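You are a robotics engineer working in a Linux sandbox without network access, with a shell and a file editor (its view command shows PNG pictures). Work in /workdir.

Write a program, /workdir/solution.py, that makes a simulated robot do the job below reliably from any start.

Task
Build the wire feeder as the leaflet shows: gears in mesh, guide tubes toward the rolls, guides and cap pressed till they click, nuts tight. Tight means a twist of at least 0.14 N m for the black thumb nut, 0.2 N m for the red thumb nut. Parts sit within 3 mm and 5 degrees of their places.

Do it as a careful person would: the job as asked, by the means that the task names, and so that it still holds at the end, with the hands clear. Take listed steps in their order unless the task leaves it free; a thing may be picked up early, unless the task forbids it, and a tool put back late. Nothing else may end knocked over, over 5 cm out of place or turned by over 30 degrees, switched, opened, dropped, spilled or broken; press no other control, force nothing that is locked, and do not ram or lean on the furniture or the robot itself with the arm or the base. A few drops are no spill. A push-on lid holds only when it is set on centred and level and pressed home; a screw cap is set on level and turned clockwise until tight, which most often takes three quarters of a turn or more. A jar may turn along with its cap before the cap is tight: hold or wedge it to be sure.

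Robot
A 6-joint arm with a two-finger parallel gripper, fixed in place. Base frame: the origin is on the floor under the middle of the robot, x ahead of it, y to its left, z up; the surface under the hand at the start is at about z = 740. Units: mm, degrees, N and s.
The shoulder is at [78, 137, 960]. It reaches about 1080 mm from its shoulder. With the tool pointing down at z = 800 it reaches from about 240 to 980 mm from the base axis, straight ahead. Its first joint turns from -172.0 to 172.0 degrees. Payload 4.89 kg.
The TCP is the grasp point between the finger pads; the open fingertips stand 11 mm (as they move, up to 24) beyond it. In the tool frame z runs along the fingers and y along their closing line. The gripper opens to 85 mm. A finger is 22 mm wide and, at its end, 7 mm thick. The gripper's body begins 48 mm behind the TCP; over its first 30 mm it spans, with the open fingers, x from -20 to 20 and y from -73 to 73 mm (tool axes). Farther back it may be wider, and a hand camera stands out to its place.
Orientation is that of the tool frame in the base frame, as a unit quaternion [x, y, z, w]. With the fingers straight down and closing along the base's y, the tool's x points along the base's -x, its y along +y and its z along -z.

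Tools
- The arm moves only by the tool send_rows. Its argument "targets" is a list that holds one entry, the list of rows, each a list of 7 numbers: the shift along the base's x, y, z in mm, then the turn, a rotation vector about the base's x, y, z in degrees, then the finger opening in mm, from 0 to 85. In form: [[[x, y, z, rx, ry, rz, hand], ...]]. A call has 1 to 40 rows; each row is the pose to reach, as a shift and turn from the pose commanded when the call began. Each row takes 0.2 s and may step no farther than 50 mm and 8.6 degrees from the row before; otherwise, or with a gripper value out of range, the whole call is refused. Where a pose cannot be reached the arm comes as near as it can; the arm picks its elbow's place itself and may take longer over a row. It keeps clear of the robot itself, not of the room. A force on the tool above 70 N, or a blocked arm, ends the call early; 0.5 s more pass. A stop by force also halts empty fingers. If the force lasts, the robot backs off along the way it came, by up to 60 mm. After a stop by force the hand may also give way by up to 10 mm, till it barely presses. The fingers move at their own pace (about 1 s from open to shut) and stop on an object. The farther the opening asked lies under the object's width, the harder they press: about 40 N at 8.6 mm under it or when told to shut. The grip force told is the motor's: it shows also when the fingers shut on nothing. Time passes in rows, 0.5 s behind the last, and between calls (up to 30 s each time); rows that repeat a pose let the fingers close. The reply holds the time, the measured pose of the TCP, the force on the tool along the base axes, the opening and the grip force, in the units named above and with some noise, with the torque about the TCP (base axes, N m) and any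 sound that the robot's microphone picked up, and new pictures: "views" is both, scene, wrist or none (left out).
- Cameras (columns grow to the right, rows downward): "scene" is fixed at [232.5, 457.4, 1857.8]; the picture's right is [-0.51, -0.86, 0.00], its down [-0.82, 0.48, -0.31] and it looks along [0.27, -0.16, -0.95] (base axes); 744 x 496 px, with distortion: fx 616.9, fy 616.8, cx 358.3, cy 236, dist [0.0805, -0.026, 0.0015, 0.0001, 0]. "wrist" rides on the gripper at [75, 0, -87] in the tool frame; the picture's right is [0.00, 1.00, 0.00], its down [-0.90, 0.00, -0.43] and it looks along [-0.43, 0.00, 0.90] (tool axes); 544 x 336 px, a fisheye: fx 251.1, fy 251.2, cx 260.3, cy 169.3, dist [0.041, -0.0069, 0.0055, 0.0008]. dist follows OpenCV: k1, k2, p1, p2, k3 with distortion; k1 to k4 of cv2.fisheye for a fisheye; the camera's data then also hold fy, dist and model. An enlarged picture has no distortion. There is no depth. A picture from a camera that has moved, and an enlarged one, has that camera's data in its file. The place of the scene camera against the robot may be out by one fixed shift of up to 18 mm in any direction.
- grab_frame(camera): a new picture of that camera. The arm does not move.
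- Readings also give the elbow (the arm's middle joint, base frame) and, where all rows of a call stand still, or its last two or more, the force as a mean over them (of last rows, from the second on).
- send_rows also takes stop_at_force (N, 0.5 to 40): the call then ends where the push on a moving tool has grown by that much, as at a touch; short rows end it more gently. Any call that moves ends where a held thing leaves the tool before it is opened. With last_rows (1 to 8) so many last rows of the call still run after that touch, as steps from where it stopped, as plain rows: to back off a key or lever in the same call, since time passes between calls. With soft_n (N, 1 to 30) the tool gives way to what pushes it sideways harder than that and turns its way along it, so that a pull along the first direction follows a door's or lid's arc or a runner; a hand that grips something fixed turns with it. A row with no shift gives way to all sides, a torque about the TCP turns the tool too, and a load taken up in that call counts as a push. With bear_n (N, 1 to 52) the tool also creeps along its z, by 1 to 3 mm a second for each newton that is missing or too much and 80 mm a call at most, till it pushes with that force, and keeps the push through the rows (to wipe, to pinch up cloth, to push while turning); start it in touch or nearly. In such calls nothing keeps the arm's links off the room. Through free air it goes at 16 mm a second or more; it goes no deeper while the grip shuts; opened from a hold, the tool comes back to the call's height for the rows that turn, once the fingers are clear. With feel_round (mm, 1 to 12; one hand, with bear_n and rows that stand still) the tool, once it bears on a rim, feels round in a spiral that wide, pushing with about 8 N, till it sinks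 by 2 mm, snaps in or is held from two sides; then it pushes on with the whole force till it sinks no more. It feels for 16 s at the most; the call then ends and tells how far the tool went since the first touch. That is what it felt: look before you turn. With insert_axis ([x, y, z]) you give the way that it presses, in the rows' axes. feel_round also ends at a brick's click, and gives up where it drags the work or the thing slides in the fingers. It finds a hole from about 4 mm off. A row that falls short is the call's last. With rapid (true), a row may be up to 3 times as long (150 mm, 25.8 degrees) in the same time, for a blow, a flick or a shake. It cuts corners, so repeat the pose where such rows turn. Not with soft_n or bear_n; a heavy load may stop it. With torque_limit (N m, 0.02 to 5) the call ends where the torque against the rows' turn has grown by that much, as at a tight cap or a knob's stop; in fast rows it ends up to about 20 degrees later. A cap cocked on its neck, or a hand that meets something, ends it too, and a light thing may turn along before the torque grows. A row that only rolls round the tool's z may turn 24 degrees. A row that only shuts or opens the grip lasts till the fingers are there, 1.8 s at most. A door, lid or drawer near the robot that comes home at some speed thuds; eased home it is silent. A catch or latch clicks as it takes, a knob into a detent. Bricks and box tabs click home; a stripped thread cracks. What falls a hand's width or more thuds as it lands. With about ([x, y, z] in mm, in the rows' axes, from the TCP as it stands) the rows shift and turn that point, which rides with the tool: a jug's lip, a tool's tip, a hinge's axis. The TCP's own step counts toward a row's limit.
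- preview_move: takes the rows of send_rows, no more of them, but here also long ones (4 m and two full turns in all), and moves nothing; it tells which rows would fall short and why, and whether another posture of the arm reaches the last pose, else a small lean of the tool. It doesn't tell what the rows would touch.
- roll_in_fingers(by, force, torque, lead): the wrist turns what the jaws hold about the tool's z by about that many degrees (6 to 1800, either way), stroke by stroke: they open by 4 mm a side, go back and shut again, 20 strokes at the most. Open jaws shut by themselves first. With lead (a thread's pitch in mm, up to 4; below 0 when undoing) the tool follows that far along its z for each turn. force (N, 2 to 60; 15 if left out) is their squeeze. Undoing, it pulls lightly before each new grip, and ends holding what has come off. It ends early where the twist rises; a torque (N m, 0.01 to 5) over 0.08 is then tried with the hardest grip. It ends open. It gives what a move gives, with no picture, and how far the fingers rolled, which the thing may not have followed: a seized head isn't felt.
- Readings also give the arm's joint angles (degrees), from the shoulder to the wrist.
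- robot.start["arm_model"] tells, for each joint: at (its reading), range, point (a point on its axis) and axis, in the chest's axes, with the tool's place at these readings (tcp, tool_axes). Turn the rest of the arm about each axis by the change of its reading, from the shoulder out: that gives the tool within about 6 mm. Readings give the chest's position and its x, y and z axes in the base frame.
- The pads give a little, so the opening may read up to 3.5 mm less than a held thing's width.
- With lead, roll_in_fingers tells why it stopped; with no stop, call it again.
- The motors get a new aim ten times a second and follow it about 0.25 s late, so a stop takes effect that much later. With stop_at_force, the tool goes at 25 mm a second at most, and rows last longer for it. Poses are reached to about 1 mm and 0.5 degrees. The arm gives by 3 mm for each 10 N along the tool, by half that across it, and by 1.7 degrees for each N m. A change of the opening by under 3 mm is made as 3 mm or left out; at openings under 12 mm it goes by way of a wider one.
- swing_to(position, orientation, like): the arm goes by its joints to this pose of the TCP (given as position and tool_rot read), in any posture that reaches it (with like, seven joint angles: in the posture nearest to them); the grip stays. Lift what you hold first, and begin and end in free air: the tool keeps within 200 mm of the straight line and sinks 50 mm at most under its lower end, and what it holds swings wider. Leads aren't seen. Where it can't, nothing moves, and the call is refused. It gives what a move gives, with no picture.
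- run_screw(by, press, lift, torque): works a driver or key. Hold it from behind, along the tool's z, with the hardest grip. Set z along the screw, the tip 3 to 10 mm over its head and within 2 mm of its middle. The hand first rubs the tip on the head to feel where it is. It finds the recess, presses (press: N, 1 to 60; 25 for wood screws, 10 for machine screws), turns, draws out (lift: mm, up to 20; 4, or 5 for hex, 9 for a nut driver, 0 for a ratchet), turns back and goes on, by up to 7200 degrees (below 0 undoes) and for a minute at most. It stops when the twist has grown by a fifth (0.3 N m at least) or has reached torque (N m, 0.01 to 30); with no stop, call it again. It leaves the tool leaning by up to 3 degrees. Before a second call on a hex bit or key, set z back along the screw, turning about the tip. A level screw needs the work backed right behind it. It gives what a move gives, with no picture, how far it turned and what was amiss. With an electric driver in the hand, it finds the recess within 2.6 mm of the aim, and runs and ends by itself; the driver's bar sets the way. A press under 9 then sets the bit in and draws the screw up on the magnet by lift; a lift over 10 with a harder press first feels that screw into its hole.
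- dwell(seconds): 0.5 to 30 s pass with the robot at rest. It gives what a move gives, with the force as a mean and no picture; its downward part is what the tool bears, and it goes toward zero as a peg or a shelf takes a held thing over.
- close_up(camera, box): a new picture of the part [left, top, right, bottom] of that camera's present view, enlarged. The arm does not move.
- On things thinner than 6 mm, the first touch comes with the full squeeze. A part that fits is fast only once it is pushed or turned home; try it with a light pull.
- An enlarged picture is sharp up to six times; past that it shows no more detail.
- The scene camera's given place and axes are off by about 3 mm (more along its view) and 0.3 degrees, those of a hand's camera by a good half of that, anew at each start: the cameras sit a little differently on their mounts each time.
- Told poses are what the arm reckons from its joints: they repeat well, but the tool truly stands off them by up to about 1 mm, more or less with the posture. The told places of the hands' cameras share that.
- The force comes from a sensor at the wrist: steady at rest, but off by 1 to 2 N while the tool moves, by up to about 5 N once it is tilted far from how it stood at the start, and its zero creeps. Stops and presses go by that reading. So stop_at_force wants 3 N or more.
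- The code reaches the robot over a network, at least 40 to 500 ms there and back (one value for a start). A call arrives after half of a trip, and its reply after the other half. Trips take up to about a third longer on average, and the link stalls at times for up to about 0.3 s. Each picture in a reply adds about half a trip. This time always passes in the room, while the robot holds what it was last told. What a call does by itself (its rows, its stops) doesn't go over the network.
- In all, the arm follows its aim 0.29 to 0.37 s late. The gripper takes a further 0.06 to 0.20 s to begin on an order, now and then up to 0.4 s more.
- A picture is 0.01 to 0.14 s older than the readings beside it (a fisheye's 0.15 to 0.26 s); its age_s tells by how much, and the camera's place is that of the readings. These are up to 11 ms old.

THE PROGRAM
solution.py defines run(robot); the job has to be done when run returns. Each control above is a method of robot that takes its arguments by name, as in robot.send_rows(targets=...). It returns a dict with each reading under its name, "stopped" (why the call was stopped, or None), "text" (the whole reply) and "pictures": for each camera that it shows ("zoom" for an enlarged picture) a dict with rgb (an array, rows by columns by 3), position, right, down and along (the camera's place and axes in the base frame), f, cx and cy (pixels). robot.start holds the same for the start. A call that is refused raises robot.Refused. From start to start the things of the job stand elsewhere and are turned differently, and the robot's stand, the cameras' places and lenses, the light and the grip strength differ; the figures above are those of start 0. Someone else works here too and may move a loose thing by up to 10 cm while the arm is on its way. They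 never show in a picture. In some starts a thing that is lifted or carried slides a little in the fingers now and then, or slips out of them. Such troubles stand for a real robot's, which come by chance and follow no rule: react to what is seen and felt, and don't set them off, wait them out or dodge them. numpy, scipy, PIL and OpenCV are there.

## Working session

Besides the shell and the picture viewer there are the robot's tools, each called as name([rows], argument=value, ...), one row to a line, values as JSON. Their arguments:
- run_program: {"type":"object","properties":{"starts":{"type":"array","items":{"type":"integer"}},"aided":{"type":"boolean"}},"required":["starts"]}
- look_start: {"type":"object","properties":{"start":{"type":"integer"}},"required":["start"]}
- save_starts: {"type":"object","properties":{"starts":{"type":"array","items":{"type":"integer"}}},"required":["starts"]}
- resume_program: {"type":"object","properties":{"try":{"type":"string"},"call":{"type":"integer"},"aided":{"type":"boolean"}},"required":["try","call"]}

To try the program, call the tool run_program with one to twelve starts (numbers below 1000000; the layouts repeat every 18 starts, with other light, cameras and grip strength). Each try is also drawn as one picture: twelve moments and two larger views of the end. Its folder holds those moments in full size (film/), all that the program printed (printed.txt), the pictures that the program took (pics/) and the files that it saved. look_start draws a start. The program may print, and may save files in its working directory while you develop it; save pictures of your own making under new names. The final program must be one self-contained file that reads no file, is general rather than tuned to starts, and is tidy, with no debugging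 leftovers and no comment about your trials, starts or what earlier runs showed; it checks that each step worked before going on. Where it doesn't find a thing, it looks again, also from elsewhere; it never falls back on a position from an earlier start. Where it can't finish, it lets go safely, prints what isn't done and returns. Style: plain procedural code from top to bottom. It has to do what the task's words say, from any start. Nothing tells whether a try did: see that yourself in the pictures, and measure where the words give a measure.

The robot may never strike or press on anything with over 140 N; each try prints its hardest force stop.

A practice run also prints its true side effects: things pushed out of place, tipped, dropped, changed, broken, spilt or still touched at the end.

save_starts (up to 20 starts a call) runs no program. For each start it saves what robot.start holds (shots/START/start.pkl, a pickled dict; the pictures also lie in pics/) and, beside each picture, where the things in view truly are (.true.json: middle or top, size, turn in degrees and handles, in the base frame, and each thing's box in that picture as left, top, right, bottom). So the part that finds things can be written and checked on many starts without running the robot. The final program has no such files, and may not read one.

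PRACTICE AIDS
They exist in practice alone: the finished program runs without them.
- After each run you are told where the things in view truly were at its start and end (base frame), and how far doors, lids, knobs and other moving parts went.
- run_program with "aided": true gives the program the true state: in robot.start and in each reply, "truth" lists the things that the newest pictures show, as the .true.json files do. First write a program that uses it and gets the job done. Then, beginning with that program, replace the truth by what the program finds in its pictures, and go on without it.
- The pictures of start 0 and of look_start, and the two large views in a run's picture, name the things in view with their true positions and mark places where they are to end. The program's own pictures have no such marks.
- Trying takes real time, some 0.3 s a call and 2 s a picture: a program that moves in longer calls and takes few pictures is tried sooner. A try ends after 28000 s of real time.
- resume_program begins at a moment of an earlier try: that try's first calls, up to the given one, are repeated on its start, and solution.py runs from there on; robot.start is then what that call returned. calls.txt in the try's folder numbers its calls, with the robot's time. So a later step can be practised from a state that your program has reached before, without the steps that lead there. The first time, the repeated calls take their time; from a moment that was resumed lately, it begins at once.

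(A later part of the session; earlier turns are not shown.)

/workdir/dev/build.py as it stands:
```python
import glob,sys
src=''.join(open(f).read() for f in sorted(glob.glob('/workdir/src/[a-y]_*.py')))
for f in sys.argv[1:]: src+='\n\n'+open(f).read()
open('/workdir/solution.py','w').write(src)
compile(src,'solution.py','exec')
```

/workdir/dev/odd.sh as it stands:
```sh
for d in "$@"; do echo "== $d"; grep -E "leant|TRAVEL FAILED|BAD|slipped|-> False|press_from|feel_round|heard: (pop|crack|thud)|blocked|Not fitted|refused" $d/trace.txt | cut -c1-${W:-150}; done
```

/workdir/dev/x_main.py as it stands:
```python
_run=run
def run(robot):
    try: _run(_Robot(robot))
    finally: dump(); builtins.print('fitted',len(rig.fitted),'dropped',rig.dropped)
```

run_program(starts=[147,148,149,150,151,152])

```text
start 147: the program ran to its end; ended at 2579 s after 876 calls; force stops 0; side effects: none; picture: runs/055_start147/film.png
truly, at the start (base frame, mm): black pinion middle [917.0, 149.0, 750.0], turned 148.0 degrees; cream gear middle [768.0, 10.0, 750.0], turned 37.0 degrees; steel feed roll middle [802.0, -654.0, 746.0], turned 13.0 degrees; green pressure arm middle [738.0, -399.0, 753.0], turned 31.0 degrees; cream gear middle [800.0, 130.0, 750.0], turned -81.0 degrees; steel feed roll middle [887.0, -383.0, 746.0], turned -10.0 degrees; green pressure arm middle [527.0, -315.0, 753.0], turned -173.0 degrees; black thumb nut middle [602.0, -326.0, 748.0], turned -24.0 degrees; red thumb nut middle [685.0, -512.0, 748.0], turned -69.0 degrees; black thumb nut middle [557.0, -610.0, 748.0], turned -23.0 degrees; red thumb nut middle [627.0, -428.0, 748.0], turned 157.0 degrees; white inlet guide middle [803.0, 212.0, 749.0], turned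 -173.0 degrees; blue centre guide middle [620.0, 224.0, 749.0], turned 171.0 degrees; brass outlet guide middle [691.0, 133.0, 749.0], turned 164.0 degrees; yellow shaft cap middle [778.0, 341.0, 747.0], turned -8.0 degrees; wire feeder body middle [725.0, -208.0, 783.0], turned -90.0 degrees
truly, at the end (base frame, mm): black pinion middle [680.0, -185.0, 810.0], turned 90.0 degrees; cream gear middle [693.0, -155.0, 810.0], turned -10.0 degrees; steel feed roll middle [693.0, -215.0, 814.0], turned -45.0 degrees; green pressure arm middle [750.0, -155.0, 811.0], turned -89.0 degrees; cream gear middle [693.0, -215.0, 810.0], turned -135.0 degrees; steel feed roll middle [693.0, -155.0, 814.0], turned -10.0 degrees; green pressure arm middle [750.0, -216.0, 811.0], turned -89.0 degrees; black thumb nut middle [693.0, -155.0, 829.0], turned -147.0 degrees; red thumb nut middle [758.0, -215.0, 828.0], turned 158.0 degrees; black thumb nut middle [693.0, -215.0, 829.0], turned -39.0 degrees; red thumb nut middle [758.0, -155.0, 828.0], turned 25.0 degrees; white inlet guide middle [711.0, -118.0, 812.0], turned -92.0 degrees; blue centre guide middle [712.0, -185.0, 812.0], turned 90.0 degrees; brass outlet guide middle [712.0, -252.0, 812.0], turned -90.0 degrees; yellow shaft cap middle [680.0, -185.0, 827.0], turned -52.0 degrees; wire feeder body middle [724.0, -208.0, 783.0], turned -90.0 degrees
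fitted 15 dropped {'black nut', 'centre guide', 'arm', 'roll', 'inlet guide'}

start 148: the program ran to its end; ended at 1737 s after 710 calls; force stops 0; side effects: none; picture: runs/055_start148/film.png
truly, at the start (base frame, mm): black pinion middle [857.0, 245.0, 750.0], turned 176.0 degrees; cream gear middle [571.0, -84.0, 750.0], turned -52.0 degrees; steel feed roll middle [672.0, -393.0, 746.0], turned -56.0 degrees; green pressure arm middle [684.0, -496.0, 753.0], turned -140.0 degrees; cream gear middle [613.0, 340.0, 750.0], turned 33.0 degrees; steel feed roll middle [783.0, -302.0, 746.0], turned -149.0 degrees; green pressure arm middle [505.0, -186.0, 753.0], turned 169.0 degrees; black thumb nut middle [697.0, -313.0, 748.0], turned 71.0 degrees; red thumb nut middle [899.0, -288.0, 748.0], turned 143.0 degrees; black thumb nut middle [836.0, -364.0, 748.0], turned -131.0 degrees; red thumb nut middle [768.0, -464.0, 748.0], turned 178.0 degrees; white inlet guide middle [789.0, 130.0, 749.0], turned 165.0 degrees; blue centre guide middle [542.0, 103.0, 749.0], turned 101.0 degrees; brass outlet guide middle [738.0, 194.0, 749.0], turned 87.0 degrees; yellow shaft cap middle [577.0, -10.0, 747.0], turned 6.0 degrees
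truly, at the end (base frame, mm): black pinion middle [680.0, -85.0, 810.0], turned 93.0 degrees; cream gear middle [693.0, -55.0, 810.0], turned -47.0 degrees; steel feed roll middle [693.0, -115.0, 814.0], turned -64.0 degrees; green pressure arm middle [750.0, -115.0, 811.0], turned -90.0 degrees; cream gear middle [693.0, -115.0, 810.0], turned -63.0 degrees; steel feed roll middle [693.0, -55.0, 814.0], turned -137.0 degrees; green pressure arm middle [750.0, -55.0, 811.0], turned -90.0 degrees; black thumb nut middle [693.0, -55.0, 829.0], turned 136.0 degrees; red thumb nut middle [758.0, -55.0, 828.0], turned 5.0 degrees; black thumb nut middle [693.0, -115.0, 829.0], turned -145.0 degrees; red thumb nut middle [758.0, -115.0, 828.0], turned 49.0 degrees; white inlet guide middle [712.0, -18.0, 812.0], turned -90.0 degrees; blue centre guide middle [712.0, -85.0, 812.0], turned -90.0 degrees; brass outlet guide middle [712.0, -152.0, 812.0], turned -90.0 degrees; yellow shaft cap middle [680.0, -85.0, 827.0], turned -9.0 degrees; wire feeder body middle [724.0, -108.0, 783.0], turned -90.0 degrees
fitted 15 dropped {'arm', 'black nut', 'gear'}

start 149: the program ran to its end; ended at 2312 s after 816 calls; force stops 0; side effects: none; picture: runs/055_start149/film.png
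truly, at the start (base frame, mm): black pinion middle [827.0, 533.0, 750.0], turned -84.0 degrees; cream gear middle [582.0, 492.0, 750.0], turned 156.0 degrees; steel feed roll middle [635.0, -101.0, 746.0], turned -110.0 degrees; green pressure arm middle [600.0, -277.0, 753.0], turned -97.0 degrees; cream gear middle [745.0, 385.0, 750.0], turned 19.0 degrees; steel feed roll middle [408.0, -149.0, 746.0], turned 180.0 degrees; green pressure arm middle [543.0, -166.0, 753.0], turned 90.0 degrees; black thumb nut middle [794.0, -104.0, 748.0], turned 141.0 degrees; red thumb nut middle [464.0, 214.0, 748.0], turned -180.0 degrees; black thumb nut middle [419.0, 0.0, 748.0], turned 3.0 degrees; red thumb nut middle [369.0, -36.0, 748.0], turned 87.0 degrees; white inlet guide middle [532.0, 652.0, 749.0], turned -116.0 degrees; blue centre guide middle [657.0, 540.0, 749.0], turned 116.0 degrees; brass outlet guide middle [710.0, 618.0, 749.0], turned 10.0 degrees; yellow shaft cap middle [686.0, 384.0, 747.0], turned -32.0 degrees; wire feeder body middle [625.0, 192.0, 783.0], turned -90.0 degrees
truly, at the end (base frame, mm): black pinion middle [580.0, 215.0, 810.0], turned -90.0 degrees; cream gear middle [593.0, 185.0, 810.0], turned 118.0 degrees; steel feed roll middle [593.0, 245.0, 814.0], turned -28.0 degrees; green pressure arm middle [650.0, 245.0, 811.0], turned -89.0 degrees; cream gear middle [593.0, 245.0, 810.0], turned 62.0 degrees; steel feed roll middle [593.0, 184.0, 814.0], turned 28.0 degrees; green pressure arm middle [650.0, 185.0, 811.0], turned -90.0 degrees; black thumb nut middle [593.0, 245.0, 829.0], turned 71.0 degrees; red thumb nut middle [658.0, 185.0, 828.0], turned 17.0 degrees; black thumb nut middle [593.0, 185.0, 829.0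], turned -19.0 degrees; red thumb nut middle [658.0, 245.0, 828.0], turned -21.0 degrees; white inlet guide middle [611.0, 282.0, 812.0], turned -91.0 degrees; blue centre guide middle [612.0, 215.0, 812.0], turned 91.0 degrees; brass outlet guide middle [612.0, 148.0, 812.0], turned -90.0 degrees; yellow shaft cap middle [580.0, 215.0, 827.0], turned -47.0 degrees; wire feeder body middle [624.0, 192.0, 783.0], turned -90.0 degrees
fitted 15 dropped {'outlet guide', 'arm', 'pinion', 'roll', 'gear', 'centre guide'}

start 150: the program ran to its end; ended at 1714 s after 713 calls; force stops 0; side effects: none; picture: runs/055_start150/film.png
truly, at the start (base frame, mm): black pinion middle [776.0, 529.0, 750.0], turned -48.0 degrees; cream gear middle [749.0, 605.0, 750.0], turned -28.0 degrees; steel feed roll middle [907.0, 213.0, 746.0], turned 41.0 degrees; green pressure arm middle [513.0, 220.0, 753.0], turned 93.0 degrees; cream gear middle [563.0, 487.0, 750.0], turned 79.0 degrees; steel feed roll middle [830.0, 126.0, 746.0], turned 155.0 degrees; green pressure arm middle [723.0, 81.0, 753.0], turned 150.0 degrees; black thumb nut middle [658.0, 140.0, 748.0], turned 7.0 degrees; red thumb nut middle [667.0, -119.0, 748.0], turned -75.0 degrees; black thumb nut middle [954.0, -31.0, 748.0], turned -130.0 degrees; red thumb nut middle [708.0, -39.0, 748.0], turned -37.0 degrees; white inlet guide middle [648.0, 313.0, 749.0], turned -107.0 degrees; blue centre guide middle [692.0, 473.0, 749.0], turned -158.0 degrees; brass outlet guide middle [689.0, 708.0, 749.0], turned 117.0 degrees; yellow shaft cap middle [583.0, 381.0, 747.0], turned 48.0 degrees
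truly, at the end (base frame, mm): black pinion middle [731.0, 315.0, 810.0], turned -90.0 degrees; cream gear middle [743.0, 345.0, 810.0], turned -46.0 degrees; steel feed roll middle [743.0, 345.0, 814.0], turned 134.0 degrees; green pressure arm middle [801.0, 285.0, 811.0], turned -90.0 degrees; cream gear middle [743.0, 285.0, 810.0], turned 27.0 degrees; steel feed roll middle [744.0, 285.0, 814.0], turned 117.0 degrees; green pressure arm middle [800.0, 345.0, 811.0], turned -90.0 degrees; black thumb nut middle [743.0, 345.0, 829.0], turned -42.0 degrees; red thumb nut middle [808.0, 285.0, 828.0], turned 162.0 degrees; black thumb nut middle [743.0, 285.0, 829.0], turned 119.0 degrees; red thumb nut middle [808.0, 345.0, 828.0], turned 12.0 degrees; white inlet guide middle [762.0, 382.0, 812.0], turned -91.0 degrees; blue centre guide middle [762.0, 315.0, 812.0], turned 90.0 degrees; brass outlet guide middle [762.0, 248.0, 812.0], turned -90.0 degrees; yellow shaft cap middle [731.0, 315.0, 827.0], turned 48.0 degrees; wire feeder body middle [775.0, 292.0, 783.0], turned -90.0 degrees
fitted 15 dropped {'arm', 'roll', 'outlet guide', 'red nut', 'pinion', 'black nut'}

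start 151: the program ran to its end; ended at 1866 s after 701 calls; force stops 0; side effects: none; picture: runs/055_start151/film.png
truly, at the start (base frame, mm): black pinion middle [506.0, 486.0, 750.0], turned -139.0 degrees; cream gear middle [702.0, 767.0, 750.0], turned 27.0 degrees; steel feed roll middle [593.0, -35.0, 746.0], turned -29.0 degrees; green pressure arm middle [705.0, -44.0, 753.0], turned 15.0 degrees; cream gear middle [814.0, 533.0, 750.0], turned -115.0 degrees; steel feed roll middle [802.0, -76.0, 746.0], turned -81.0 degrees; green pressure arm middle [734.0, 53.0, 753.0], turned 164.0 degrees; black thumb nut middle [904.0, -16.0, 748.0], turned 111.0 degrees; red thumb nut middle [803.0, 33.0, 748.0], turned -6.0 degrees; black thumb nut middle [534.0, 231.0, 748.0], turned -161.0 degrees; red thumb nut middle [935.0, 50.0, 748.0], turned -15.0 degrees; white inlet guide middle [606.0, 402.0, 749.0], turned -97.0 degrees; blue centre guide middle [559.0, 304.0, 749.0], turned -57.0 degrees; brass outlet guide middle [737.0, 510.0, 749.0], turned -122.0 degrees; yellow shaft cap middle [646.0, 559.0, 747.0], turned 137.0 degrees; wire feeder body middle [725.0, 242.0, 783.0], turned -90.0 degrees
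truly, at the end (base frame, mm): black pinion middle [680.0, 265.0, 810.0], turned 180.0 degrees; cream gear middle [693.0, 234.0, 810.0], turned -44.0 degrees; steel feed roll middle [693.0, 294.0, 814.0], turned 45.0 degrees; green pressure arm middle [750.0, 234.0, 811.0], turned -90.0 degrees; cream gear middle [693.0, 294.0, 810.0], turned -135.0 degrees; steel feed roll middle [693.0, 234.0, 814.0], turned 136.0 degrees; green pressure arm middle [749.0, 294.0, 811.0], turned -89.0 degrees; black thumb nut middle [693.0, 235.0, 829.0], turned 87.0 degrees; red thumb nut middle [758.0, 295.0, 828.0], turned -146.0 degrees; black thumb nut middle [693.0, 295.0, 829.0], turned 99.0 degrees; red thumb nut middle [758.0, 235.0, 828.0], turned -145.0 degrees; white inlet guide middle [711.0, 332.0, 812.0], turned -91.0 degrees; blue centre guide middle [712.0, 265.0, 812.0], turned 90.0 degrees; brass outlet guide middle [712.0, 198.0, 812.0], turned -90.0 degrees; yellow shaft cap middle [680.0, 265.0, 827.0], turned 123.0 degrees; wire feeder body middle [724.0, 242.0, 783.0], turned -90.0 degrees
fitted 15 dropped {'centre guide', 'roll', 'red nut', 'arm', 'inlet guide'}

start 152: the program ran to its end; ended at 2249 s after 803 calls; force stops 0; side effects: none; picture: runs/055_start152/film.png
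truly, at the start (base frame, mm): black pinion middle [462.0, 291.0, 750.0], turned -43.0 degrees; cream gear middle [719.0, 631.0, 750.0], turned 40.0 degrees; steel feed roll middle [755.0, 225.0, 746.0], turned 175.0 degrees; green pressure arm middle [436.0, 181.0, 753.0], turned 53.0 degrees; cream gear middle [549.0, 438.0, 750.0], turned -85.0 degrees; steel feed roll middle [439.0, -142.0, 746.0], turned 119.0 degrees; green pressure arm middle [744.0, 98.0, 753.0], turned 166.0 degrees; black thumb nut middle [628.0, -259.0, 748.0], turned 145.0 degrees; red thumb nut middle [529.0, -218.0, 748.0], turned -70.0 degrees; black thumb nut middle [812.0, -72.0, 748.0], turned 134.0 degrees; red thumb nut middle [573.0, -47.0, 748.0], turned 28.0 degrees; white inlet guide middle [684.0, 450.0, 749.0], turned 147.0 degrees; blue centre guide middle [623.0, 418.0, 749.0], turned 180.0 degrees; brass outlet guide middle [430.0, 638.0, 749.0], turned 176.0 degrees; yellow shaft cap middle [416.0, 430.0, 747.0], turned -96.0 degrees; wire feeder body middle [625.0, 242.0, 783.0], turned -90.0 degrees
truly, at the end (base frame, mm): black pinion middle [580.0, 265.0, 810.0], turned 0.0 degrees; cream gear middle [593.0, 235.0, 810.0], turned -44.0 degrees; steel feed roll middle [593.0, 295.0, 814.0], turned -100.0 degrees; green pressure arm middle [650.0, 295.0, 811.0], turned -91.0 degrees; cream gear middle [593.0, 295.0, 810.0], turned -100.0 degrees; steel feed roll middle [593.0, 234.0, 814.0], turned -134.0 degrees; green pressure arm middle [650.0, 235.0, 811.0], turned -91.0 degrees; black thumb nut middle [593.0, 235.0, 829.0], turned 134.0 degrees; red thumb nut middle [658.0, 235.0, 828.0], turned -173.0 degrees; black thumb nut middle [593.0, 295.0,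 829.0], turned 61.0 degrees; red thumb nut middle [658.0, 295.0, 828.0], turned -112.0 degrees; white inlet guide middle [612.0, 332.0, 812.0], turned -91.0 degrees; blue centre guide middle [612.0, 265.0, 812.0], turned -90.0 degrees; brass outlet guide middle [612.0, 198.0, 812.0], turned -90.0 degrees; yellow shaft cap middle [580.0, 265.0, 827.0], turned -115.0 degrees; wire feeder body middle [624.0, 242.0, 783.0], turned -90.0 degrees
fitted 15 dropped {'red nut', 'roll', 'cap', 'pinion', 'arm'}
```

```bash
cd /workdir; grep -c "FAKE DROP" runs/055*/trace.txt | tr '\n' ' '; echo; for d in runs/055*; do echo == $d; grep -E "any_pose|survey|press_from|TRAVEL|BAD|put_aside|pick  -> False" $d/trace.txt | sed -e 's/pose=P([^)]*)//' -e 's/close=.*lead=0.15>//' -e 's/<kind=//' | cut -c1-70 | awk '{$2="";print}' | tr '\n' ';' | cut -c1-1300; echo; done
```

```text
runs/055_start147/trace.txt:8 runs/055_start148/trace.txt:6 runs/055_start149/trace.txt:9 runs/055_start150/trace.txt:5 runs/055_start151/trace.txt:6 runs/055_start152/trace.txt:9 
== runs/055_start147
#33  survey -> None cpu52;#47  pick -> False;TRAVEL  1 calls; from P(779.5 224.0 798.5|157.4 -27.3 65.2);#188  any_pose -> inlet guide share=0.81 cpu87;#267  any_pose -> centre guide share=0.96 cpu41;TRAVEL  1 calls; from P(563.7 -184.7 825.7|16.2 179.3 -0.0);#302  pick -> False;#410  any_pose -> roll share=0.90 cpu23;#439  pick -> False;#457  pick -> False;#471  pick -> False;#485  any_pose -> roll share=0.40 cpu24;TRAVEL  1 calls; from P(559.3 -208.8 796.1|53.5 171.9 -0.0);#548  any_pose -> black nut share=0.87 cpu7;#641  any_pose -> black nut share=0.92 cpu7;#713  pick -> False;#736  pick -> False;TRAVEL  1 calls; from P(528.1 -324.3 800.8|119.5 134.6 -0.0);#778  pick -> False;

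== runs/055_start148
#34  survey -> None cpu54;#40  pick -> False;#112  any_pose -> gear share=0.84 cpu35;#376  any_pose -> black nut share=0.93 cpu7;#473  any_pose -> arm share=0.72 cpu122;#530  any_pose -> arm share=0.77 cpu128;#570  any_pose -> arm share=0.78 cpu127;#610  any_pose -> arm share=0.77 cpu120;

== runs/055_start149
#31  survey -> None cpu47;#55  pick -> False;#91  any_pose -> pinion share=0.84 cpu23;#149  any_pose -> gear share=0.90 cpu35;#167  pick -> False;#275  pick -> False;#291  pick -> False;#372  any_pose -> outlet guide share=0.96 cpu89;#412  any_pose -> outlet guide share=0.91 cpu87;TRAVEL  1 calls; from P(442.4 -244.1 797.9|-63.2 168.5 0.0);#627  pick -> False;#642  any_pose -> arm share=0.34 cpu124;#671  any_pose -> arm share=0.76 cpu120;#687  pick -> False;#701  any_pose -> arm share=0.27 cpu116;

== runs/055_start150
#29  survey -> None cpu46;TRAVEL  1 calls; from P(776.6 529.6 806.6|-139.9 113.3 0.0);#57  any_pose -> pinion share=0.32 cpu23;#252  any_pose -> outlet guide share=0.95 cpu90;#310  any_pose -> roll share=0.95 cpu22;#383  any_pose -> black nut share=0.87 cpu8;#543  any_pose -> arm share=0.72 cpu127;#631  any_pose -> red nut share=0.97 cpu10;

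== runs/055_start151
#31  survey -> None cpu53;#167  any_pose -> inlet guide share=0.81 cpu85;#248  any_pose -> centre guide share=0.93 cpu41;#353  any_pose -> roll share=0.96 cpu23;#509  pick -> False;#569  any_pose -> arm share=0.72 cpu125;#650  pick -> False;#665  any_pose -> None cpu9;

== runs/055_start152
#31  survey -> None cpu45;#64  any_pose -> pinion share=0.81 cpu23;#102  any_pose -> pinion share=0.84 cpu23;#109  pick -> False;#123  any_pose -> pinion share=0.85 cpu22;#161  any_pose -> pinion share=0.82 cpu23;TRAVEL  1 calls; from P(463.7 285.1 806.1|-89.5 156.2 0.0) t;#193  any_pose -> pinion share=0.29 cpu22;#280  any_pose -> cap share=0.83 cpu6;#442  pick -> False;#459  pick -> False;#624  any_pose -> arm share=0.74 cpu128;TRAVEL  1 calls; from P(660.3 295.4 859.9|-4.8 -179.9 -0.5);#644  any_pose -> arm share=0.28 cpu122;#756  pick -> False;
```

```bash
cd /workdir && awk 'length>120' src/*.py; python3 dev/build.py && cp solution.py dev/final_candidate_1.py && python3 dev/build.py dev/x_trace.py dev/x_main.py
```

```text
(no output)
```

run_program(starts=[153,154,155,156,157,158,159,160,161,162,163,164])

```text
start 153: the program ran to its end; ended at 1142 s after 476 calls; force stops 0; side effects: none; picture: runs/056_start153/film.png
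truly, at the start (base frame, mm): black pinion middle [853.0, 343.0, 750.0], turned 143.0 degrees; cream gear middle [643.0, 509.0, 750.0], turned -6.0 degrees; steel feed roll middle [507.0, 152.0, 746.0], turned -118.0 degrees; green pressure arm middle [864.0, -138.0, 753.0], turned -85.0 degrees; cream gear middle [577.0, 416.0, 750.0], turned 168.0 degrees; steel feed roll middle [853.0, 199.0, 746.0], turned -110.0 degrees; green pressure arm middle [913.0, 73.0, 753.0], turned -11.0 degrees; black thumb nut middle [639.0, -6.0, 748.0], turned 149.0 degrees; red thumb nut middle [636.0, 127.0, 748.0], turned -57.0 degrees; black thumb nut middle [689.0, -67.0, 748.0], turned 81.0 degrees; red thumb nut middle [733.0, -150.0, 748.0], turned 151.0 degrees; white inlet guide middle [675.0, 579.0, 749.0], turned -133.0 degrees; blue centre guide middle [771.0, 746.0, 749.0], turned -78.0 degrees; brass outlet guide middle [754.0, 638.0, 749.0], turned -138.0 degrees; yellow shaft cap middle [861.0, 575.0, 747.0], turned -137.0 degrees
truly, at the end (base frame, mm): black pinion middle [680.0, 315.0, 810.0], turned 180.0 degrees; cream gear middle [693.0, 284.0, 810.0], turned -44.0 degrees; steel feed roll middle [693.0, 284.0, 814.0], turned -44.0 degrees; green pressure arm middle [750.0, 284.0, 811.0], turned -90.0 degrees; cream gear middle [693.0, 345.0, 810.0], turned 152.0 degrees; steel feed roll middle [693.0, 344.0, 814.0], turned -118.0 degrees; green pressure arm middle [750.0, 344.0, 811.0], turned -90.0 degrees; black thumb nut middle [693.0, 345.0, 829.0], turned 63.0 degrees; red thumb nut middle [758.0, 345.0, 828.0], turned 168.0 degrees; black thumb nut middle [693.0, 285.0, 829.0], turned 57.0 degrees; red thumb nut middle [758.0, 285.0, 828.0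], turned 21.0 degrees; white inlet guide middle [712.0, 382.0, 812.0], turned -91.0 degrees; blue centre guide middle [712.0, 315.0, 812.0], turned 90.0 degrees; brass outlet guide middle [712.0, 248.0, 812.0], turned -90.0 degrees; yellow shaft cap middle [680.0, 315.0, 827.0], turned -152.0 degrees; wire feeder body middle [724.0, 292.0, 783.0], turned -90.0 degrees
fitted 15 dropped set()

start 154: the program ran to its end; ended at 1629 s after 602 calls; force stops 0; side effects: none; picture: runs/056_start154/film.png
truly, at the start (base frame, mm): black pinion middle [835.0, 133.0, 750.0], turned -65.0 degrees; cream gear middle [722.0, 496.0, 750.0], turned 139.0 degrees; steel feed roll middle [544.0, -165.0, 746.0], turned -167.0 degrees; green pressure arm middle [723.0, -105.0, 753.0], turned -76.0 degrees; cream gear middle [608.0, 569.0, 750.0], turned 144.0 degrees; steel feed roll middle [617.0, -83.0, 746.0], turned 116.0 degrees; green pressure arm middle [630.0, -260.0, 753.0], turned -66.0 degrees; black thumb nut middle [666.0, -18.0, 748.0], turned -74.0 degrees; red thumb nut middle [809.0, -313.0, 748.0], turned 99.0 degrees; black thumb nut middle [560.0, -2.0, 748.0], turned -120.0 degrees; red thumb nut middle [917.0, -54.0, 748.0], turned -102.0 degrees; white inlet guide middle [853.0, 603.0, 749.0], turned -29.0 degrees; blue centre guide middle [584.0, 415.0, 749.0], turned 158.0 degrees; brass outlet guide middle [685.0, 348.0, 749.0], turned -48.0 degrees; yellow shaft cap middle [756.0, 372.0, 747.0], turned 39.0 degrees; wire feeder body middle [725.0, 142.0, 783.0], turned -90.0 degrees
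truly, at the end (base frame, mm): black pinion middle [681.0, 165.0, 810.0], turned 0.0 degrees; cream gear middle [693.0, 195.0, 810.0], turned 133.0 degrees; steel feed roll middle [693.0, 136.0, 814.0], turned -152.0 degrees; green pressure arm middle [750.0, 195.0, 811.0], turned -90.0 degrees; cream gear middle [693.0, 135.0, 810.0], turned 118.0 degrees; steel feed roll middle [693.0, 195.0, 814.0], turned 133.0 degrees; green pressure arm middle [750.0, 135.0, 811.0], turned -91.0 degrees; black thumb nut middle [693.0, 195.0, 829.0], turned -146.0 degrees; red thumb nut middle [758.0, 135.0, 828.0], turned -22.0 degrees; black thumb nut middle [693.0, 135.0, 829.0], turned 171.0 degrees; red thumb nut middle [758.0, 195.0, 828.0], turned 80.0 degrees; white inlet guide middle [712.0, 232.0, 812.0], turned -90.0 degrees; blue centre guide middle [712.0, 165.0, 812.0], turned 90.0 degrees; brass outlet guide middle [712.0, 98.0, 812.0], turned -90.0 degrees; yellow shaft cap middle [680.0, 165.0, 827.0], turned 25.0 degrees; wire feeder body middle [724.0, 142.0, 783.0], turned -90.0 degrees
fitted 15 dropped {'outlet guide'}

start 155: the program ran to its end; ended at 1341 s after 512 calls; force stops 0; side effects: none; picture: runs/056_start155/film.png
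truly, at the start (base frame, mm): black pinion middle [497.0, 139.0, 750.0], turned 148.0 degrees; cream gear middle [508.0, 550.0, 750.0], turned 9.0 degrees; steel feed roll middle [557.0, -77.0, 746.0], turned 48.0 degrees; green pressure arm middle [726.0, 34.0, 753.0], turned 7.0 degrees; cream gear middle [448.0, 227.0, 750.0], turned -108.0 degrees; steel feed roll middle [632.0, -275.0, 746.0], turned 90.0 degrees; green pressure arm middle [668.0, -137.0, 753.0], turned -13.0 degrees; black thumb nut middle [649.0, 89.0, 748.0], turned -3.0 degrees; red thumb nut middle [488.0, -136.0, 748.0], turned -81.0 degrees; black thumb nut middle [842.0, 64.0, 748.0], turned -91.0 degrees; red thumb nut middle [476.0, -79.0, 748.0], turned -108.0 degrees; white inlet guide middle [698.0, 616.0, 749.0], turned 45.0 degrees; blue centre guide middle [643.0, 440.0, 749.0], turned 161.0 degrees; brass outlet guide middle [532.0, 757.0, 749.0], turned -21.0 degrees; yellow shaft cap middle [672.0, 678.0, 747.0], turned -111.0 degrees; wire feeder body middle [625.0, 242.0, 783.0], turned -90.0 degrees
truly, at the end (base frame, mm): black pinion middle [580.0, 265.0, 810.0], turned 180.0 degrees; cream gear middle [593.0, 235.0, 810.0], turned -44.0 degrees; steel feed roll middle [593.0, 295.0, 814.0], turned 152.0 degrees; green pressure arm middle [650.0, 294.0, 811.0], turned -89.0 degrees; cream gear middle [593.0, 295.0, 810.0], turned -119.0 degrees; steel feed roll middle [593.0, 235.0, 814.0], turned 136.0 degrees; green pressure arm middle [650.0, 235.0, 811.0], turned -90.0 degrees; black thumb nut middle [593.0, 295.0, 829.0], turned -107.0 degrees; red thumb nut middle [658.0, 295.0, 828.0], turned 170.0 degrees; black thumb nut middle [593.0, 235.0, 829.0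], turned -128.0 degrees; red thumb nut middle [658.0, 235.0, 828.0], turned 139.0 degrees; white inlet guide middle [612.0, 332.0, 812.0], turned -91.0 degrees; blue centre guide middle [612.0, 265.0, 812.0], turned 90.0 degrees; brass outlet guide middle [612.0, 198.0, 812.0], turned -90.0 degrees; yellow shaft cap middle [580.0, 265.0, 827.0], turned -125.0 degrees; wire feeder body middle [624.0, 242.0, 783.0], turned -90.0 degrees
fitted 15 dropped {'outlet guide'}

start 156: the program ran to its end; ended at 1191 s after 507 calls; force stops 0; side effects: none; picture: runs/056_start156/film.png
truly, at the start (base frame, mm): black pinion middle [874.0, 524.0, 750.0], turned 161.0 degrees; cream gear middle [519.0, 171.0, 750.0], turned -44.0 degrees; steel feed roll middle [607.0, -144.0, 746.0], turned 41.0 degrees; green pressure arm middle [738.0, -69.0, 753.0], turned 72.0 degrees; cream gear middle [744.0, 347.0, 750.0], turned 131.0 degrees; steel feed roll middle [828.0, -49.0, 746.0], turned -113.0 degrees; green pressure arm middle [724.0, -158.0, 753.0], turned 61.0 degrees; black thumb nut middle [832.0, -181.0, 748.0], turned 138.0 degrees; red thumb nut middle [705.0, -228.0, 748.0], turned 122.0 degrees; black thumb nut middle [852.0, 71.0, 748.0], turned 57.0 degrees; red thumb nut middle [620.0, -228.0, 748.0], turned 1.0 degrees; white inlet guide middle [669.0, 354.0, 749.0], turned 145.0 degrees; blue centre guide middle [694.0, 479.0, 749.0], turned -143.0 degrees; brass outlet guide middle [839.0, 349.0, 749.0], turned -151.0 degrees; yellow shaft cap middle [750.0, 603.0, 747.0], turned -133.0 degrees
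truly, at the end (base frame, mm): black pinion middle [680.0, 165.0, 810.0], turned 180.0 degrees; cream gear middle [693.0, 135.0, 810.0], turned -62.0 degrees; steel feed roll middle [693.0, 135.0, 814.0], turned 28.0 degrees; green pressure arm middle [750.0, 195.0, 811.0], turned -89.0 degrees; cream gear middle [693.0, 195.0, 810.0], turned 134.0 degrees; steel feed roll middle [693.0, 195.0, 814.0], turned -137.0 degrees; green pressure arm middle [749.0, 135.0, 811.0], turned -90.0 degrees; black thumb nut middle [693.0, 135.0, 829.0], turned 81.0 degrees; red thumb nut middle [758.0, 195.0, 828.0], turned -2.0 degrees; black thumb nut middle [693.0, 195.0, 829.0], turned 1.0 degrees; red thumb nut middle [758.0, 135.0, 828.0], turned -126.0 degrees; white inlet guide middle [712.0, 232.0, 812.0], turned -91.0 degrees; blue centre guide middle [712.0, 165.0, 812.0], turned 90.0 degrees; brass outlet guide middle [711.0, 98.0, 812.0], turned -90.0 degrees; yellow shaft cap middle [680.0, 165.0, 827.0], turned -163.0 degrees; wire feeder body middle [724.0, 142.0, 783.0], turned -90.0 degrees
fitted 15 dropped set()

start 157: the program ran to its end; ended at 1129 s after 472 calls; force stops 0; side effects: none; picture: runs/056_start157/film.png
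truly, at the start (base frame, mm): black pinion middle [801.0, 217.0, 750.0], turned -119.0 degrees; cream gear middle [585.0, 648.0, 750.0], turned -147.0 degrees; steel feed roll middle [863.0, -105.0, 746.0], turned 131.0 degrees; green pressure arm middle [659.0, 39.0, 753.0], turned -113.0 degrees; cream gear middle [667.0, 656.0, 750.0], turned -90.0 degrees; steel feed roll middle [546.0, -47.0, 746.0], turned 132.0 degrees; green pressure arm middle [567.0, -139.0, 753.0], turned -117.0 degrees; black thumb nut middle [615.0, -233.0, 748.0], turned 124.0 degrees; red thumb nut middle [532.0, 14.0, 748.0], turned -159.0 degrees; black thumb nut middle [863.0, 34.0, 748.0], turned -5.0 degrees; red thumb nut middle [564.0, 70.0, 748.0], turned -77.0 degrees; white inlet guide middle [721.0, 478.0, 749.0], turned 58.0 degrees; blue centre guide middle [632.0, 526.0, 749.0], turned 49.0 degrees; brass outlet guide middle [512.0, 458.0, 749.0], turned 89.0 degrees; yellow shaft cap middle [785.0, 646.0, 747.0], turned 77.0 degrees; wire feeder body middle [675.0, 242.0, 783.0], turned -90.0 degrees
truly, at the end (base frame, mm): black pinion middle [631.0, 265.0, 810.0], turned -90.0 degrees; cream gear middle [643.0, 235.0, 810.0], turned 136.0 degrees; steel feed roll middle [643.0, 235.0, 814.0], turned 136.0 degrees; green pressure arm middle [701.0, 295.0, 811.0], turned -90.0 degrees; cream gear middle [644.0, 295.0, 810.0], turned -118.0 degrees; steel feed roll middle [644.0, 295.0, 814.0], turned 152.0 degrees; green pressure arm middle [700.0, 235.0, 811.0], turned -90.0 degrees; black thumb nut middle [644.0, 295.0, 829.0], turned 85.0 degrees; red thumb nut middle [708.0, 295.0, 828.0], turned 76.0 degrees; black thumb nut middle [643.0, 235.0, 829.0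], turned -49.0 degrees; red thumb nut middle [708.0, 235.0, 828.0], turned 142.0 degrees; white inlet guide middle [662.0, 332.0, 812.0], turned -92.0 degrees; blue centre guide middle [662.0, 265.0, 812.0], turned 90.0 degrees; brass outlet guide middle [662.0, 198.0, 812.0], turned -90.0 degrees; yellow shaft cap middle [631.0, 265.0, 827.0], turned 48.0 degrees; wire feeder body middle [675.0, 242.0, 783.0], turned -90.0 degrees
fitted 15 dropped set()

start 158: the program ran to its end; ended at 1302 s after 499 calls; force stops 0; side effects: none; picture: runs/056_start158/film.png
truly, at the start (base frame, mm): black pinion middle [516.0, 570.0, 750.0], turned 160.0 degrees; cream gear middle [361.0, 432.0, 750.0], turned -31.0 degrees; steel feed roll middle [395.0, 46.0, 746.0], turned 5.0 degrees; green pressure arm middle [560.0, -70.0, 753.0], turned 170.0 degrees; cream gear middle [769.0, 623.0, 750.0], turned 89.0 degrees; steel feed roll middle [483.0, 214.0, 746.0], turned 157.0 degrees; green pressure arm middle [829.0, -45.0, 753.0], turned 75.0 degrees; black thumb nut middle [539.0, 73.0, 748.0], turned -65.0 degrees; red thumb nut middle [591.0, 40.0, 748.0], turned -127.0 degrees; black thumb nut middle [547.0, -233.0, 748.0], turned -93.0 degrees; red thumb nut middle [503.0, -159.0, 748.0], turned 44.0 degrees; white inlet guide middle [606.0, 453.0, 749.0], turned 32.0 degrees; blue centre guide middle [746.0, 355.0, 749.0], turned -177.0 degrees; brass outlet guide middle [658.0, 524.0, 749.0], turned 78.0 degrees; yellow shaft cap middle [455.0, 606.0, 747.0], turned -32.0 degrees; wire feeder body middle [625.0, 242.0, 783.0], turned -90.0 degrees
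truly, at the end (base frame, mm): black pinion middle [580.0, 265.0, 810.0], turned 180.0 degrees; cream gear middle [593.0, 295.0, 810.0], turned -46.0 degrees; steel feed roll middle [593.0, 235.0, 814.0], turned 46.0 degrees; green pressure arm middle [650.0, 295.0, 811.0], turned -91.0 degrees; cream gear middle [593.0, 235.0, 810.0], turned 46.0 degrees; steel feed roll middle [593.0, 295.0, 814.0], turned -136.0 degrees; green pressure arm middle [650.0, 235.0, 811.0], turned -89.0 degrees; black thumb nut middle [593.0, 295.0, 829.0], turned -136.0 degrees; red thumb nut middle [658.0, 295.0, 828.0], turned 108.0 degrees; black thumb nut middle [593.0, 235.0, 829.0], turned -89.0 degrees; red thumb nut middle [658.0, 235.0, 828.0], turned -67.0 degrees; white inlet guide middle [611.0, 332.0, 812.0], turned -91.0 degrees; blue centre guide middle [612.0, 265.0, 812.0], turned -91.0 degrees; brass outlet guide middle [612.0, 198.0, 812.0], turned -90.0 degrees; yellow shaft cap middle [580.0, 265.0, 827.0], turned -62.0 degrees; wire feeder body middle [624.0, 242.0, 783.0], turned -90.0 degrees
fitted 15 dropped set()

start 159: the program ran to its end; ended at 1342 s after 489 calls; force stops 0; side effects: none; picture: runs/056_start159/film.png
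truly, at the start (base frame, mm): black pinion middle [410.0, 467.0, 750.0], turned -67.0 degrees; cream gear middle [697.0, 421.0, 750.0], turned -169.0 degrees; steel feed roll middle [747.0, 136.0, 746.0], turned -160.0 degrees; green pressure arm middle [682.0, -149.0, 753.0], turned 114.0 degrees; cream gear middle [621.0, 533.0, 750.0], turned 48.0 degrees; steel feed roll middle [492.0, 285.0, 746.0], turned 24.0 degrees; green pressure arm middle [700.0, -45.0, 753.0], turned 69.0 degrees; black thumb nut middle [579.0, 18.0, 748.0], turned -131.0 degrees; red thumb nut middle [481.0, 61.0, 748.0], turned -168.0 degrees; black thumb nut middle [647.0, 33.0, 748.0], turned 150.0 degrees; red thumb nut middle [480.0, -179.0, 748.0], turned 176.0 degrees; white inlet guide middle [760.0, 352.0, 749.0], turned 66.0 degrees; blue centre guide middle [591.0, 606.0, 749.0], turned 165.0 degrees; brass outlet guide middle [792.0, 419.0, 749.0], turned 91.0 degrees; yellow shaft cap middle [540.0, 361.0, 747.0], turned 148.0 degrees
truly, at the end (base frame, mm): black pinion middle [580.0, 215.0, 810.0], turned -88.0 degrees; cream gear middle [593.0, 245.0, 810.0], turned -138.0 degrees; steel feed roll middle [593.0, 245.0, 814.0], turned 132.0 degrees; green pressure arm middle [650.0, 185.0, 811.0], turned -89.0 degrees; cream gear middle [593.0, 185.0, 810.0], turned 27.0 degrees; steel feed roll middle [593.0, 185.0, 814.0], turned -63.0 degrees; green pressure arm middle [650.0, 245.0, 811.0], turned -89.0 degrees; black thumb nut middle [593.0, 185.0, 829.0], turned -18.0 degrees; red thumb nut middle [658.0, 245.0, 828.0], turned 52.0 degrees; black thumb nut middle [593.0, 245.0, 829.0], turned 65.0 degrees; red thumb nut middle [658.0, 185.0, 828.0],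 turned 77.0 degrees; white inlet guide middle [611.0, 282.0, 812.0], turned -91.0 degrees; blue centre guide middle [612.0, 215.0, 812.0], turned 91.0 degrees; brass outlet guide middle [612.0, 148.0, 812.0], turned -90.0 degrees; yellow shaft cap middle [580.0, 215.0, 827.0], turned 133.0 degrees; wire feeder body middle [624.0, 192.0, 783.0], turned -90.0 degrees
fitted 15 dropped set()

start 160: the program ran to its end; ended at 1342 s after 481 calls; force stops 0; side effects: none; picture: runs/056_start160/film.png
truly, at the start (base frame, mm): black pinion middle [497.0, 417.0, 750.0], turned 15.0 degrees; cream gear middle [604.0, 704.0, 750.0], turned 61.0 degrees; steel feed roll middle [736.0, -279.0, 746.0], turned -81.0 degrees; green pressure arm middle [610.0, 8.0, 753.0], turned -132.0 degrees; cream gear middle [488.0, 177.0, 750.0], turned 88.0 degrees; steel feed roll middle [454.0, -224.0, 746.0], turned 72.0 degrees; green pressure arm middle [489.0, 79.0, 753.0], turned -114.0 degrees; black thumb nut middle [537.0, -103.0, 748.0], turned -159.0 degrees; red thumb nut middle [697.0, -214.0, 748.0], turned -158.0 degrees; black thumb nut middle [654.0, -97.0, 748.0], turned -25.0 degrees; red thumb nut middle [705.0, -128.0, 748.0], turned 93.0 degrees; white inlet guide middle [820.0, 455.0, 749.0], turned -60.0 degrees; blue centre guide middle [690.0, 501.0, 749.0], turned -38.0 degrees; brass outlet guide middle [614.0, 542.0, 749.0], turned -165.0 degrees; yellow shaft cap middle [439.0, 294.0, 747.0], turned -12.0 degrees
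truly, at the end (base frame, mm): black pinion middle [580.0, 215.0, 810.0], turned 1.0 degrees; cream gear middle [593.0, 185.0, 810.0], turned 27.0 degrees; steel feed roll middle [593.0, 185.0, 814.0], turned -63.0 degrees; green pressure arm middle [650.0, 185.0, 811.0], turned -89.0 degrees; cream gear middle [593.0, 245.0, 810.0], turned 133.0 degrees; steel feed roll middle [594.0, 245.0, 814.0], turned 133.0 degrees; green pressure arm middle [650.0, 245.0, 811.0], turned -89.0 degrees; black thumb nut middle [593.0, 185.0, 829.0], turned -33.0 degrees; red thumb nut middle [658.0, 185.0, 828.0], turned 86.0 degrees; black thumb nut middle [593.0, 245.0, 829.0], turned -95.0 degrees; red thumb nut middle [658.0, 245.0, 828.0], turned -33.0 degrees; white inlet guide middle [612.0, 282.0, 812.0], turned -91.0 degrees; blue centre guide middle [612.0, 215.0, 812.0], turned 90.0 degrees; brass outlet guide middle [612.0, 148.0, 812.0], turned -90.0 degrees; yellow shaft cap middle [580.0, 215.0, 827.0], turned -28.0 degrees; wire feeder body middle [624.0, 192.0, 783.0], turned -90.0 degrees
fitted 15 dropped set()

start 161: the program ran to its end; ended at 1362 s after 516 calls; force stops 0; side effects: none; picture: runs/056_start161/film.png
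truly, at the start (base frame, mm): black pinion middle [588.0, 507.0, 750.0], turned -58.0 degrees; cream gear middle [688.0, 351.0, 750.0], turned -61.0 degrees; steel feed roll middle [439.0, 51.0, 746.0], turned 17.0 degrees; green pressure arm middle [768.0, -88.0, 753.0], turned -108.0 degrees; cream gear middle [430.0, 135.0, 750.0], turned -84.0 degrees; steel feed roll middle [546.0, -112.0, 746.0], turned -23.0 degrees; green pressure arm middle [513.0, -299.0, 753.0], turned -1.0 degrees; black thumb nut middle [497.0, -190.0, 748.0], turned -143.0 degrees; red thumb nut middle [622.0, -35.0, 748.0], turned -108.0 degrees; black thumb nut middle [618.0, -182.0, 748.0], turned -163.0 degrees; red thumb nut middle [351.0, -278.0, 748.0], turned 13.0 degrees; white inlet guide middle [692.0, 544.0, 749.0], turned -57.0 degrees; blue centre guide middle [508.0, 321.0, 749.0], turned -46.0 degrees; brass outlet guide middle [657.0, 654.0, 749.0], turned -137.0 degrees; yellow shaft cap middle [629.0, 340.0, 747.0], turned -149.0 degrees; wire feeder body middle [575.0, 142.0, 783.0], turned -90.0 degrees
truly, at the end (base frame, mm): black pinion middle [530.0, 165.0, 810.0], turned -88.0 degrees; cream gear middle [543.0, 135.0, 810.0], turned -134.0 degrees; steel feed roll middle [543.0, 195.0, 814.0], turned 44.0 degrees; green pressure arm middle [600.0, 195.0, 811.0], turned -90.0 degrees; cream gear middle [543.0, 195.0, 810.0], turned -46.0 degrees; steel feed roll middle [543.0, 134.0, 814.0], turned 46.0 degrees; green pressure arm middle [600.0, 135.0, 811.0], turned -90.0 degrees; black thumb nut middle [543.0, 135.0, 829.0], turned 163.0 degrees; red thumb nut middle [608.0, 195.0, 828.0], turned 145.0 degrees; black thumb nut middle [543.0, 195.0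, 829.0], turned 142.0 degrees; red thumb nut middle [608.0, 135.0, 828.0], turned -83.0 degrees; white inlet guide middle [562.0, 232.0, 812.0], turned -91.0 degrees; blue centre guide middle [562.0, 165.0, 812.0], turned -90.0 degrees; brass outlet guide middle [562.0, 98.0, 812.0], turned -90.0 degrees; yellow shaft cap middle [530.0, 165.0, 827.0], turned -164.0 degrees; wire feeder body middle [574.0, 142.0, 783.0], turned -90.0 degrees
fitted 15 dropped set()

start 162: the program ran to its end; ended at 1499 s after 590 calls; force stops 0; side effects: none; picture: runs/056_start162/film.png
truly, at the start (base frame, mm): black pinion middle [804.0, 604.0, 750.0], turned 52.0 degrees; cream gear middle [620.0, 616.0, 750.0], turned -106.0 degrees; steel feed roll middle [608.0, -204.0, 746.0], turned -121.0 degrees; green pressure arm middle [421.0, 332.0, 753.0], turned 131.0 degrees; cream gear middle [738.0, 672.0, 750.0], turned 175.0 degrees; steel feed roll middle [709.0, 233.0, 746.0], turned 50.0 degrees; green pressure arm middle [461.0, -26.0, 753.0], turned -45.0 degrees; black thumb nut middle [615.0, 40.0, 748.0], turned 142.0 degrees; red thumb nut middle [536.0, 123.0, 748.0], turned 148.0 degrees; black thumb nut middle [541.0, -76.0, 748.0], turned 150.0 degrees; red thumb nut middle [420.0, 86.0, 748.0], turned 170.0 degrees; white inlet guide middle [433.0, 441.0, 749.0], turned 125.0 degrees; blue centre guide middle [459.0, 692.0, 749.0], turned -159.0 degrees; brass outlet guide middle [596.0, 489.0, 749.0], turned 119.0 degrees; yellow shaft cap middle [521.0, 460.0, 747.0], turned -13.0 degrees
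truly, at the end (base frame, mm): black pinion middle [531.0, 315.0, 810.0], turned 90.0 degrees; cream gear middle [543.0, 345.0, 810.0], turned -119.0 degrees; steel feed roll middle [543.0, 285.0, 814.0], turned -43.0 degrees; green pressure arm middle [600.0, 285.0, 811.0], turned -90.0 degrees; cream gear middle [543.0, 285.0, 810.0], turned 137.0 degrees; steel feed roll middle [543.0, 345.0, 814.0], turned 151.0 degrees; green pressure arm middle [600.0, 344.0, 811.0], turned -88.0 degrees; black thumb nut middle [543.0, 345.0, 829.0], turned 73.0 degrees; red thumb nut middle [608.0, 345.0, 828.0], turned -41.0 degrees; black thumb nut middle [543.0, 285.0, 829.0], turned 52.0 degrees; red thumb nut middle [608.0, 285.0, 828.0], turned 34.0 degrees; white inlet guide middle [562.0, 382.0, 812.0], turned -91.0 degrees; blue centre guide middle [562.0, 315.0, 812.0], turned 90.0 degrees; brass outlet guide middle [562.0, 248.0, 812.0], turned -90.0 degrees; yellow shaft cap middle [531.0, 315.0, 827.0], turned -28.0 degrees; wire feeder body middle [575.0, 292.0, 783.0], turned -90.0 degrees
fitted 15 dropped {'centre guide', 'outlet guide'}

start 163: the program ran to its end; ended at 1218 s after 508 calls; force stops 0; side effects: none; picture: runs/056_start163/film.png
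truly, at the start (base frame, mm): black pinion middle [643.0, 808.0, 750.0], turned 61.0 degrees; cream gear middle [777.0, 628.0, 750.0], turned 138.0 degrees; steel feed roll middle [494.0, 298.0, 746.0], turned 168.0 degrees; green pressure arm middle [735.0, 94.0, 753.0], turned 8.0 degrees; cream gear middle [627.0, 533.0, 750.0], turned -78.0 degrees; steel feed roll middle [411.0, 115.0, 746.0], turned -103.0 degrees; green pressure arm middle [691.0, -86.0, 753.0], turned 152.0 degrees; black thumb nut middle [770.0, -3.0, 748.0], turned 175.0 degrees; red thumb nut middle [680.0, 79.0, 748.0], turned 18.0 degrees; black thumb nut middle [468.0, -9.0, 748.0], turned 33.0 degrees; red thumb nut middle [496.0, 110.0, 748.0], turned -51.0 degrees; white inlet guide middle [467.0, 675.0, 749.0], turned -5.0 degrees; blue centre guide middle [540.0, 538.0, 749.0], turned -76.0 degrees; brass outlet guide middle [511.0, 741.0, 749.0], turned -27.0 degrees; yellow shaft cap middle [750.0, 368.0, 747.0], turned -15.0 degrees
truly, at the end (base frame, mm): black pinion middle [581.0, 315.0, 810.0], turned 90.0 degrees; cream gear middle [593.0, 285.0, 810.0], turned 118.0 degrees; steel feed roll middle [593.0, 344.0, 814.0], turned -136.0 degrees; green pressure arm middle [650.0, 344.0, 811.0], turned -90.0 degrees; cream gear middle [593.0, 345.0, 810.0], turned -46.0 degrees; steel feed roll middle [593.0, 285.0, 814.0], turned -62.0 degrees; green pressure arm middle [650.0, 285.0, 811.0], turned -91.0 degrees; black thumb nut middle [593.0, 345.0, 829.0], turned 102.0 degrees; red thumb nut middle [658.0, 345.0, 828.0], turned -100.0 degrees; black thumb nut middle [593.0, 285.0, 829.0], turned 25.0 degrees; red thumb nut middle [658.0, 285.0, 828.0], turned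 172.0 degrees; white inlet guide middle [612.0, 382.0, 812.0], turned -91.0 degrees; blue centre guide middle [612.0, 315.0, 812.0], turned -90.0 degrees; brass outlet guide middle [612.0, 248.0, 812.0], turned -90.0 degrees; yellow shaft cap middle [581.0, 315.0, 827.0], turned -15.0 degrees; wire feeder body middle [625.0, 292.0, 783.0], turned -90.0 degrees
fitted 15 dropped set()

start 164: the program ran to its end; ended at 1158 s after 478 calls; force stops 0; side effects: none; picture: runs/056_start164/film.png
truly, at the start (base frame, mm): black pinion middle [515.0, 766.0, 750.0], turned 141.0 degrees; cream gear middle [565.0, 566.0, 750.0], turned -160.0 degrees; steel feed roll middle [871.0, -58.0, 746.0], turned 40.0 degrees; green pressure arm middle [663.0, -242.0, 753.0], turned 19.0 degrees; cream gear middle [652.0, 521.0, 750.0], turned 178.0 degrees; steel feed roll middle [695.0, 57.0, 746.0], turned -147.0 degrees; green pressure arm middle [469.0, -160.0, 753.0], turned 146.0 degrees; black thumb nut middle [653.0, -98.0, 748.0], turned -133.0 degrees; red thumb nut middle [712.0, -81.0, 748.0], turned 63.0 degrees; black thumb nut middle [736.0, -15.0, 748.0], turned 13.0 degrees; red thumb nut middle [603.0, 13.0, 748.0], turned 169.0 degrees; white inlet guide middle [534.0, 147.0, 749.0], turned 173.0 degrees; blue centre guide middle [796.0, 415.0, 749.0], turned 91.0 degrees; brass outlet guide middle [802.0, 602.0, 749.0], turned 48.0 degrees; yellow shaft cap middle [632.0, 456.0, 747.0], turned 3.0 degrees
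truly, at the end (base frame, mm): black pinion middle [631.0, 265.0, 810.0], turned 90.0 degrees; cream gear middle [643.0, 235.0, 810.0], turned 136.0 degrees; steel feed roll middle [643.0, 235.0, 814.0], turned 46.0 degrees; green pressure arm middle [700.0, 235.0, 811.0], turned -90.0 degrees; cream gear middle [643.0, 295.0, 810.0], turned 152.0 degrees; steel feed roll middle [644.0, 294.0, 814.0], turned -118.0 degrees; green pressure arm middle [700.0, 295.0, 811.0], turned -89.0 degrees; black thumb nut middle [643.0, 235.0, 829.0], turned -156.0 degrees; red thumb nut middle [708.0, 295.0, 828.0], turned -58.0 degrees; black thumb nut middle [643.0, 295.0, 829.0], turned -57.0 degrees; red thumb nut middle [708.0, 235.0, 828.0], turned 38.0 degrees; white inlet guide middle [662.0, 332.0, 812.0], turned -91.0 degrees; blue centre guide middle [662.0, 265.0, 812.0], turned -90.0 degrees; brass outlet guide middle [662.0, 198.0, 812.0], turned -90.0 degrees; yellow shaft cap middle [630.0, 265.0, 827.0], turned -6.0 degrees; wire feeder body middle [674.0, 242.0, 783.0], turned -90.0 degrees
fitted 15 dropped set()
```

```bash
cd /workdir; for d in runs/056*; do echo "$d snaps $(grep -c 'heard: snap' $d/trace.txt) tight $(grep -c 'tighten  -> True' $d/trace.txt) slips $(grep -c slipped $d/trace.txt)"; done; W=120 bash dev/odd.sh runs/056_start154 runs/056_start155 runs/056_start162 | grep -v feel_round
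```

```text
runs/056_start153 snaps 4 tight 4 slips 0
runs/056_start154 snaps 4 tight 4 slips 2
runs/056_start155 snaps 4 tight 4 slips 2
runs/056_start156 snaps 4 tight 4 slips 0
runs/056_start157 snaps 4 tight 4 slips 0
runs/056_start158 snaps 4 tight 4 slips 0
runs/056_start159 snaps 4 tight 4 slips 0
runs/056_start160 snaps 4 tight 4 slips 0
runs/056_start161 snaps 4 tight 4 slips 0
runs/056_start162 snaps 4 tight 4 slips 2
runs/056_start163 snaps 4 tight 4 slips 0
runs/056_start164 snaps 4 tight 4 slips 0
== runs/056_start154
#206 t462  pick  -> False 
The outlet guide slipped out of the fingers.
    TRAVEL FAILED 1 calls; from P(693.6 355.6 802.8|138.6 -50.9 68.3) to P(694.1 341.3 802.5|-23.5 134.4 9.5) at P(694.6
#271 t654  set_down  -> False 
The outlet guide slipped out of the fingers.
== runs/056_start155
    TRAVEL FAILED 1 calls; from P(533.4 728.7 798.5|-120.7 -83.2 -50.0) to P(485.6 667.3 819.7|12.0 134.4 -5.3) at P(497
#185 t430  set_down  -> False 
The outlet guide slipped out of the fingers.
#213 t507  pick  -> False 
The outlet guide slipped out of the fingers.
#224 t542  pick  -> False 
== runs/056_start162
#70 t185  pick  -> False 
    TRAVEL FAILED 1 calls; from P(459.1 691.7 795.0|177.1 32.4 -0.0) to P(455.4 695.5 795.2|103.1 -147.5 -0.7) at P(456.
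#177 t406  set_down  -> False 
The centre guide slipped out of the fingers.
#257 t579  pick  -> False 
The outlet guide slipped out of the fingers.
#279 t677  pick  -> False 
```

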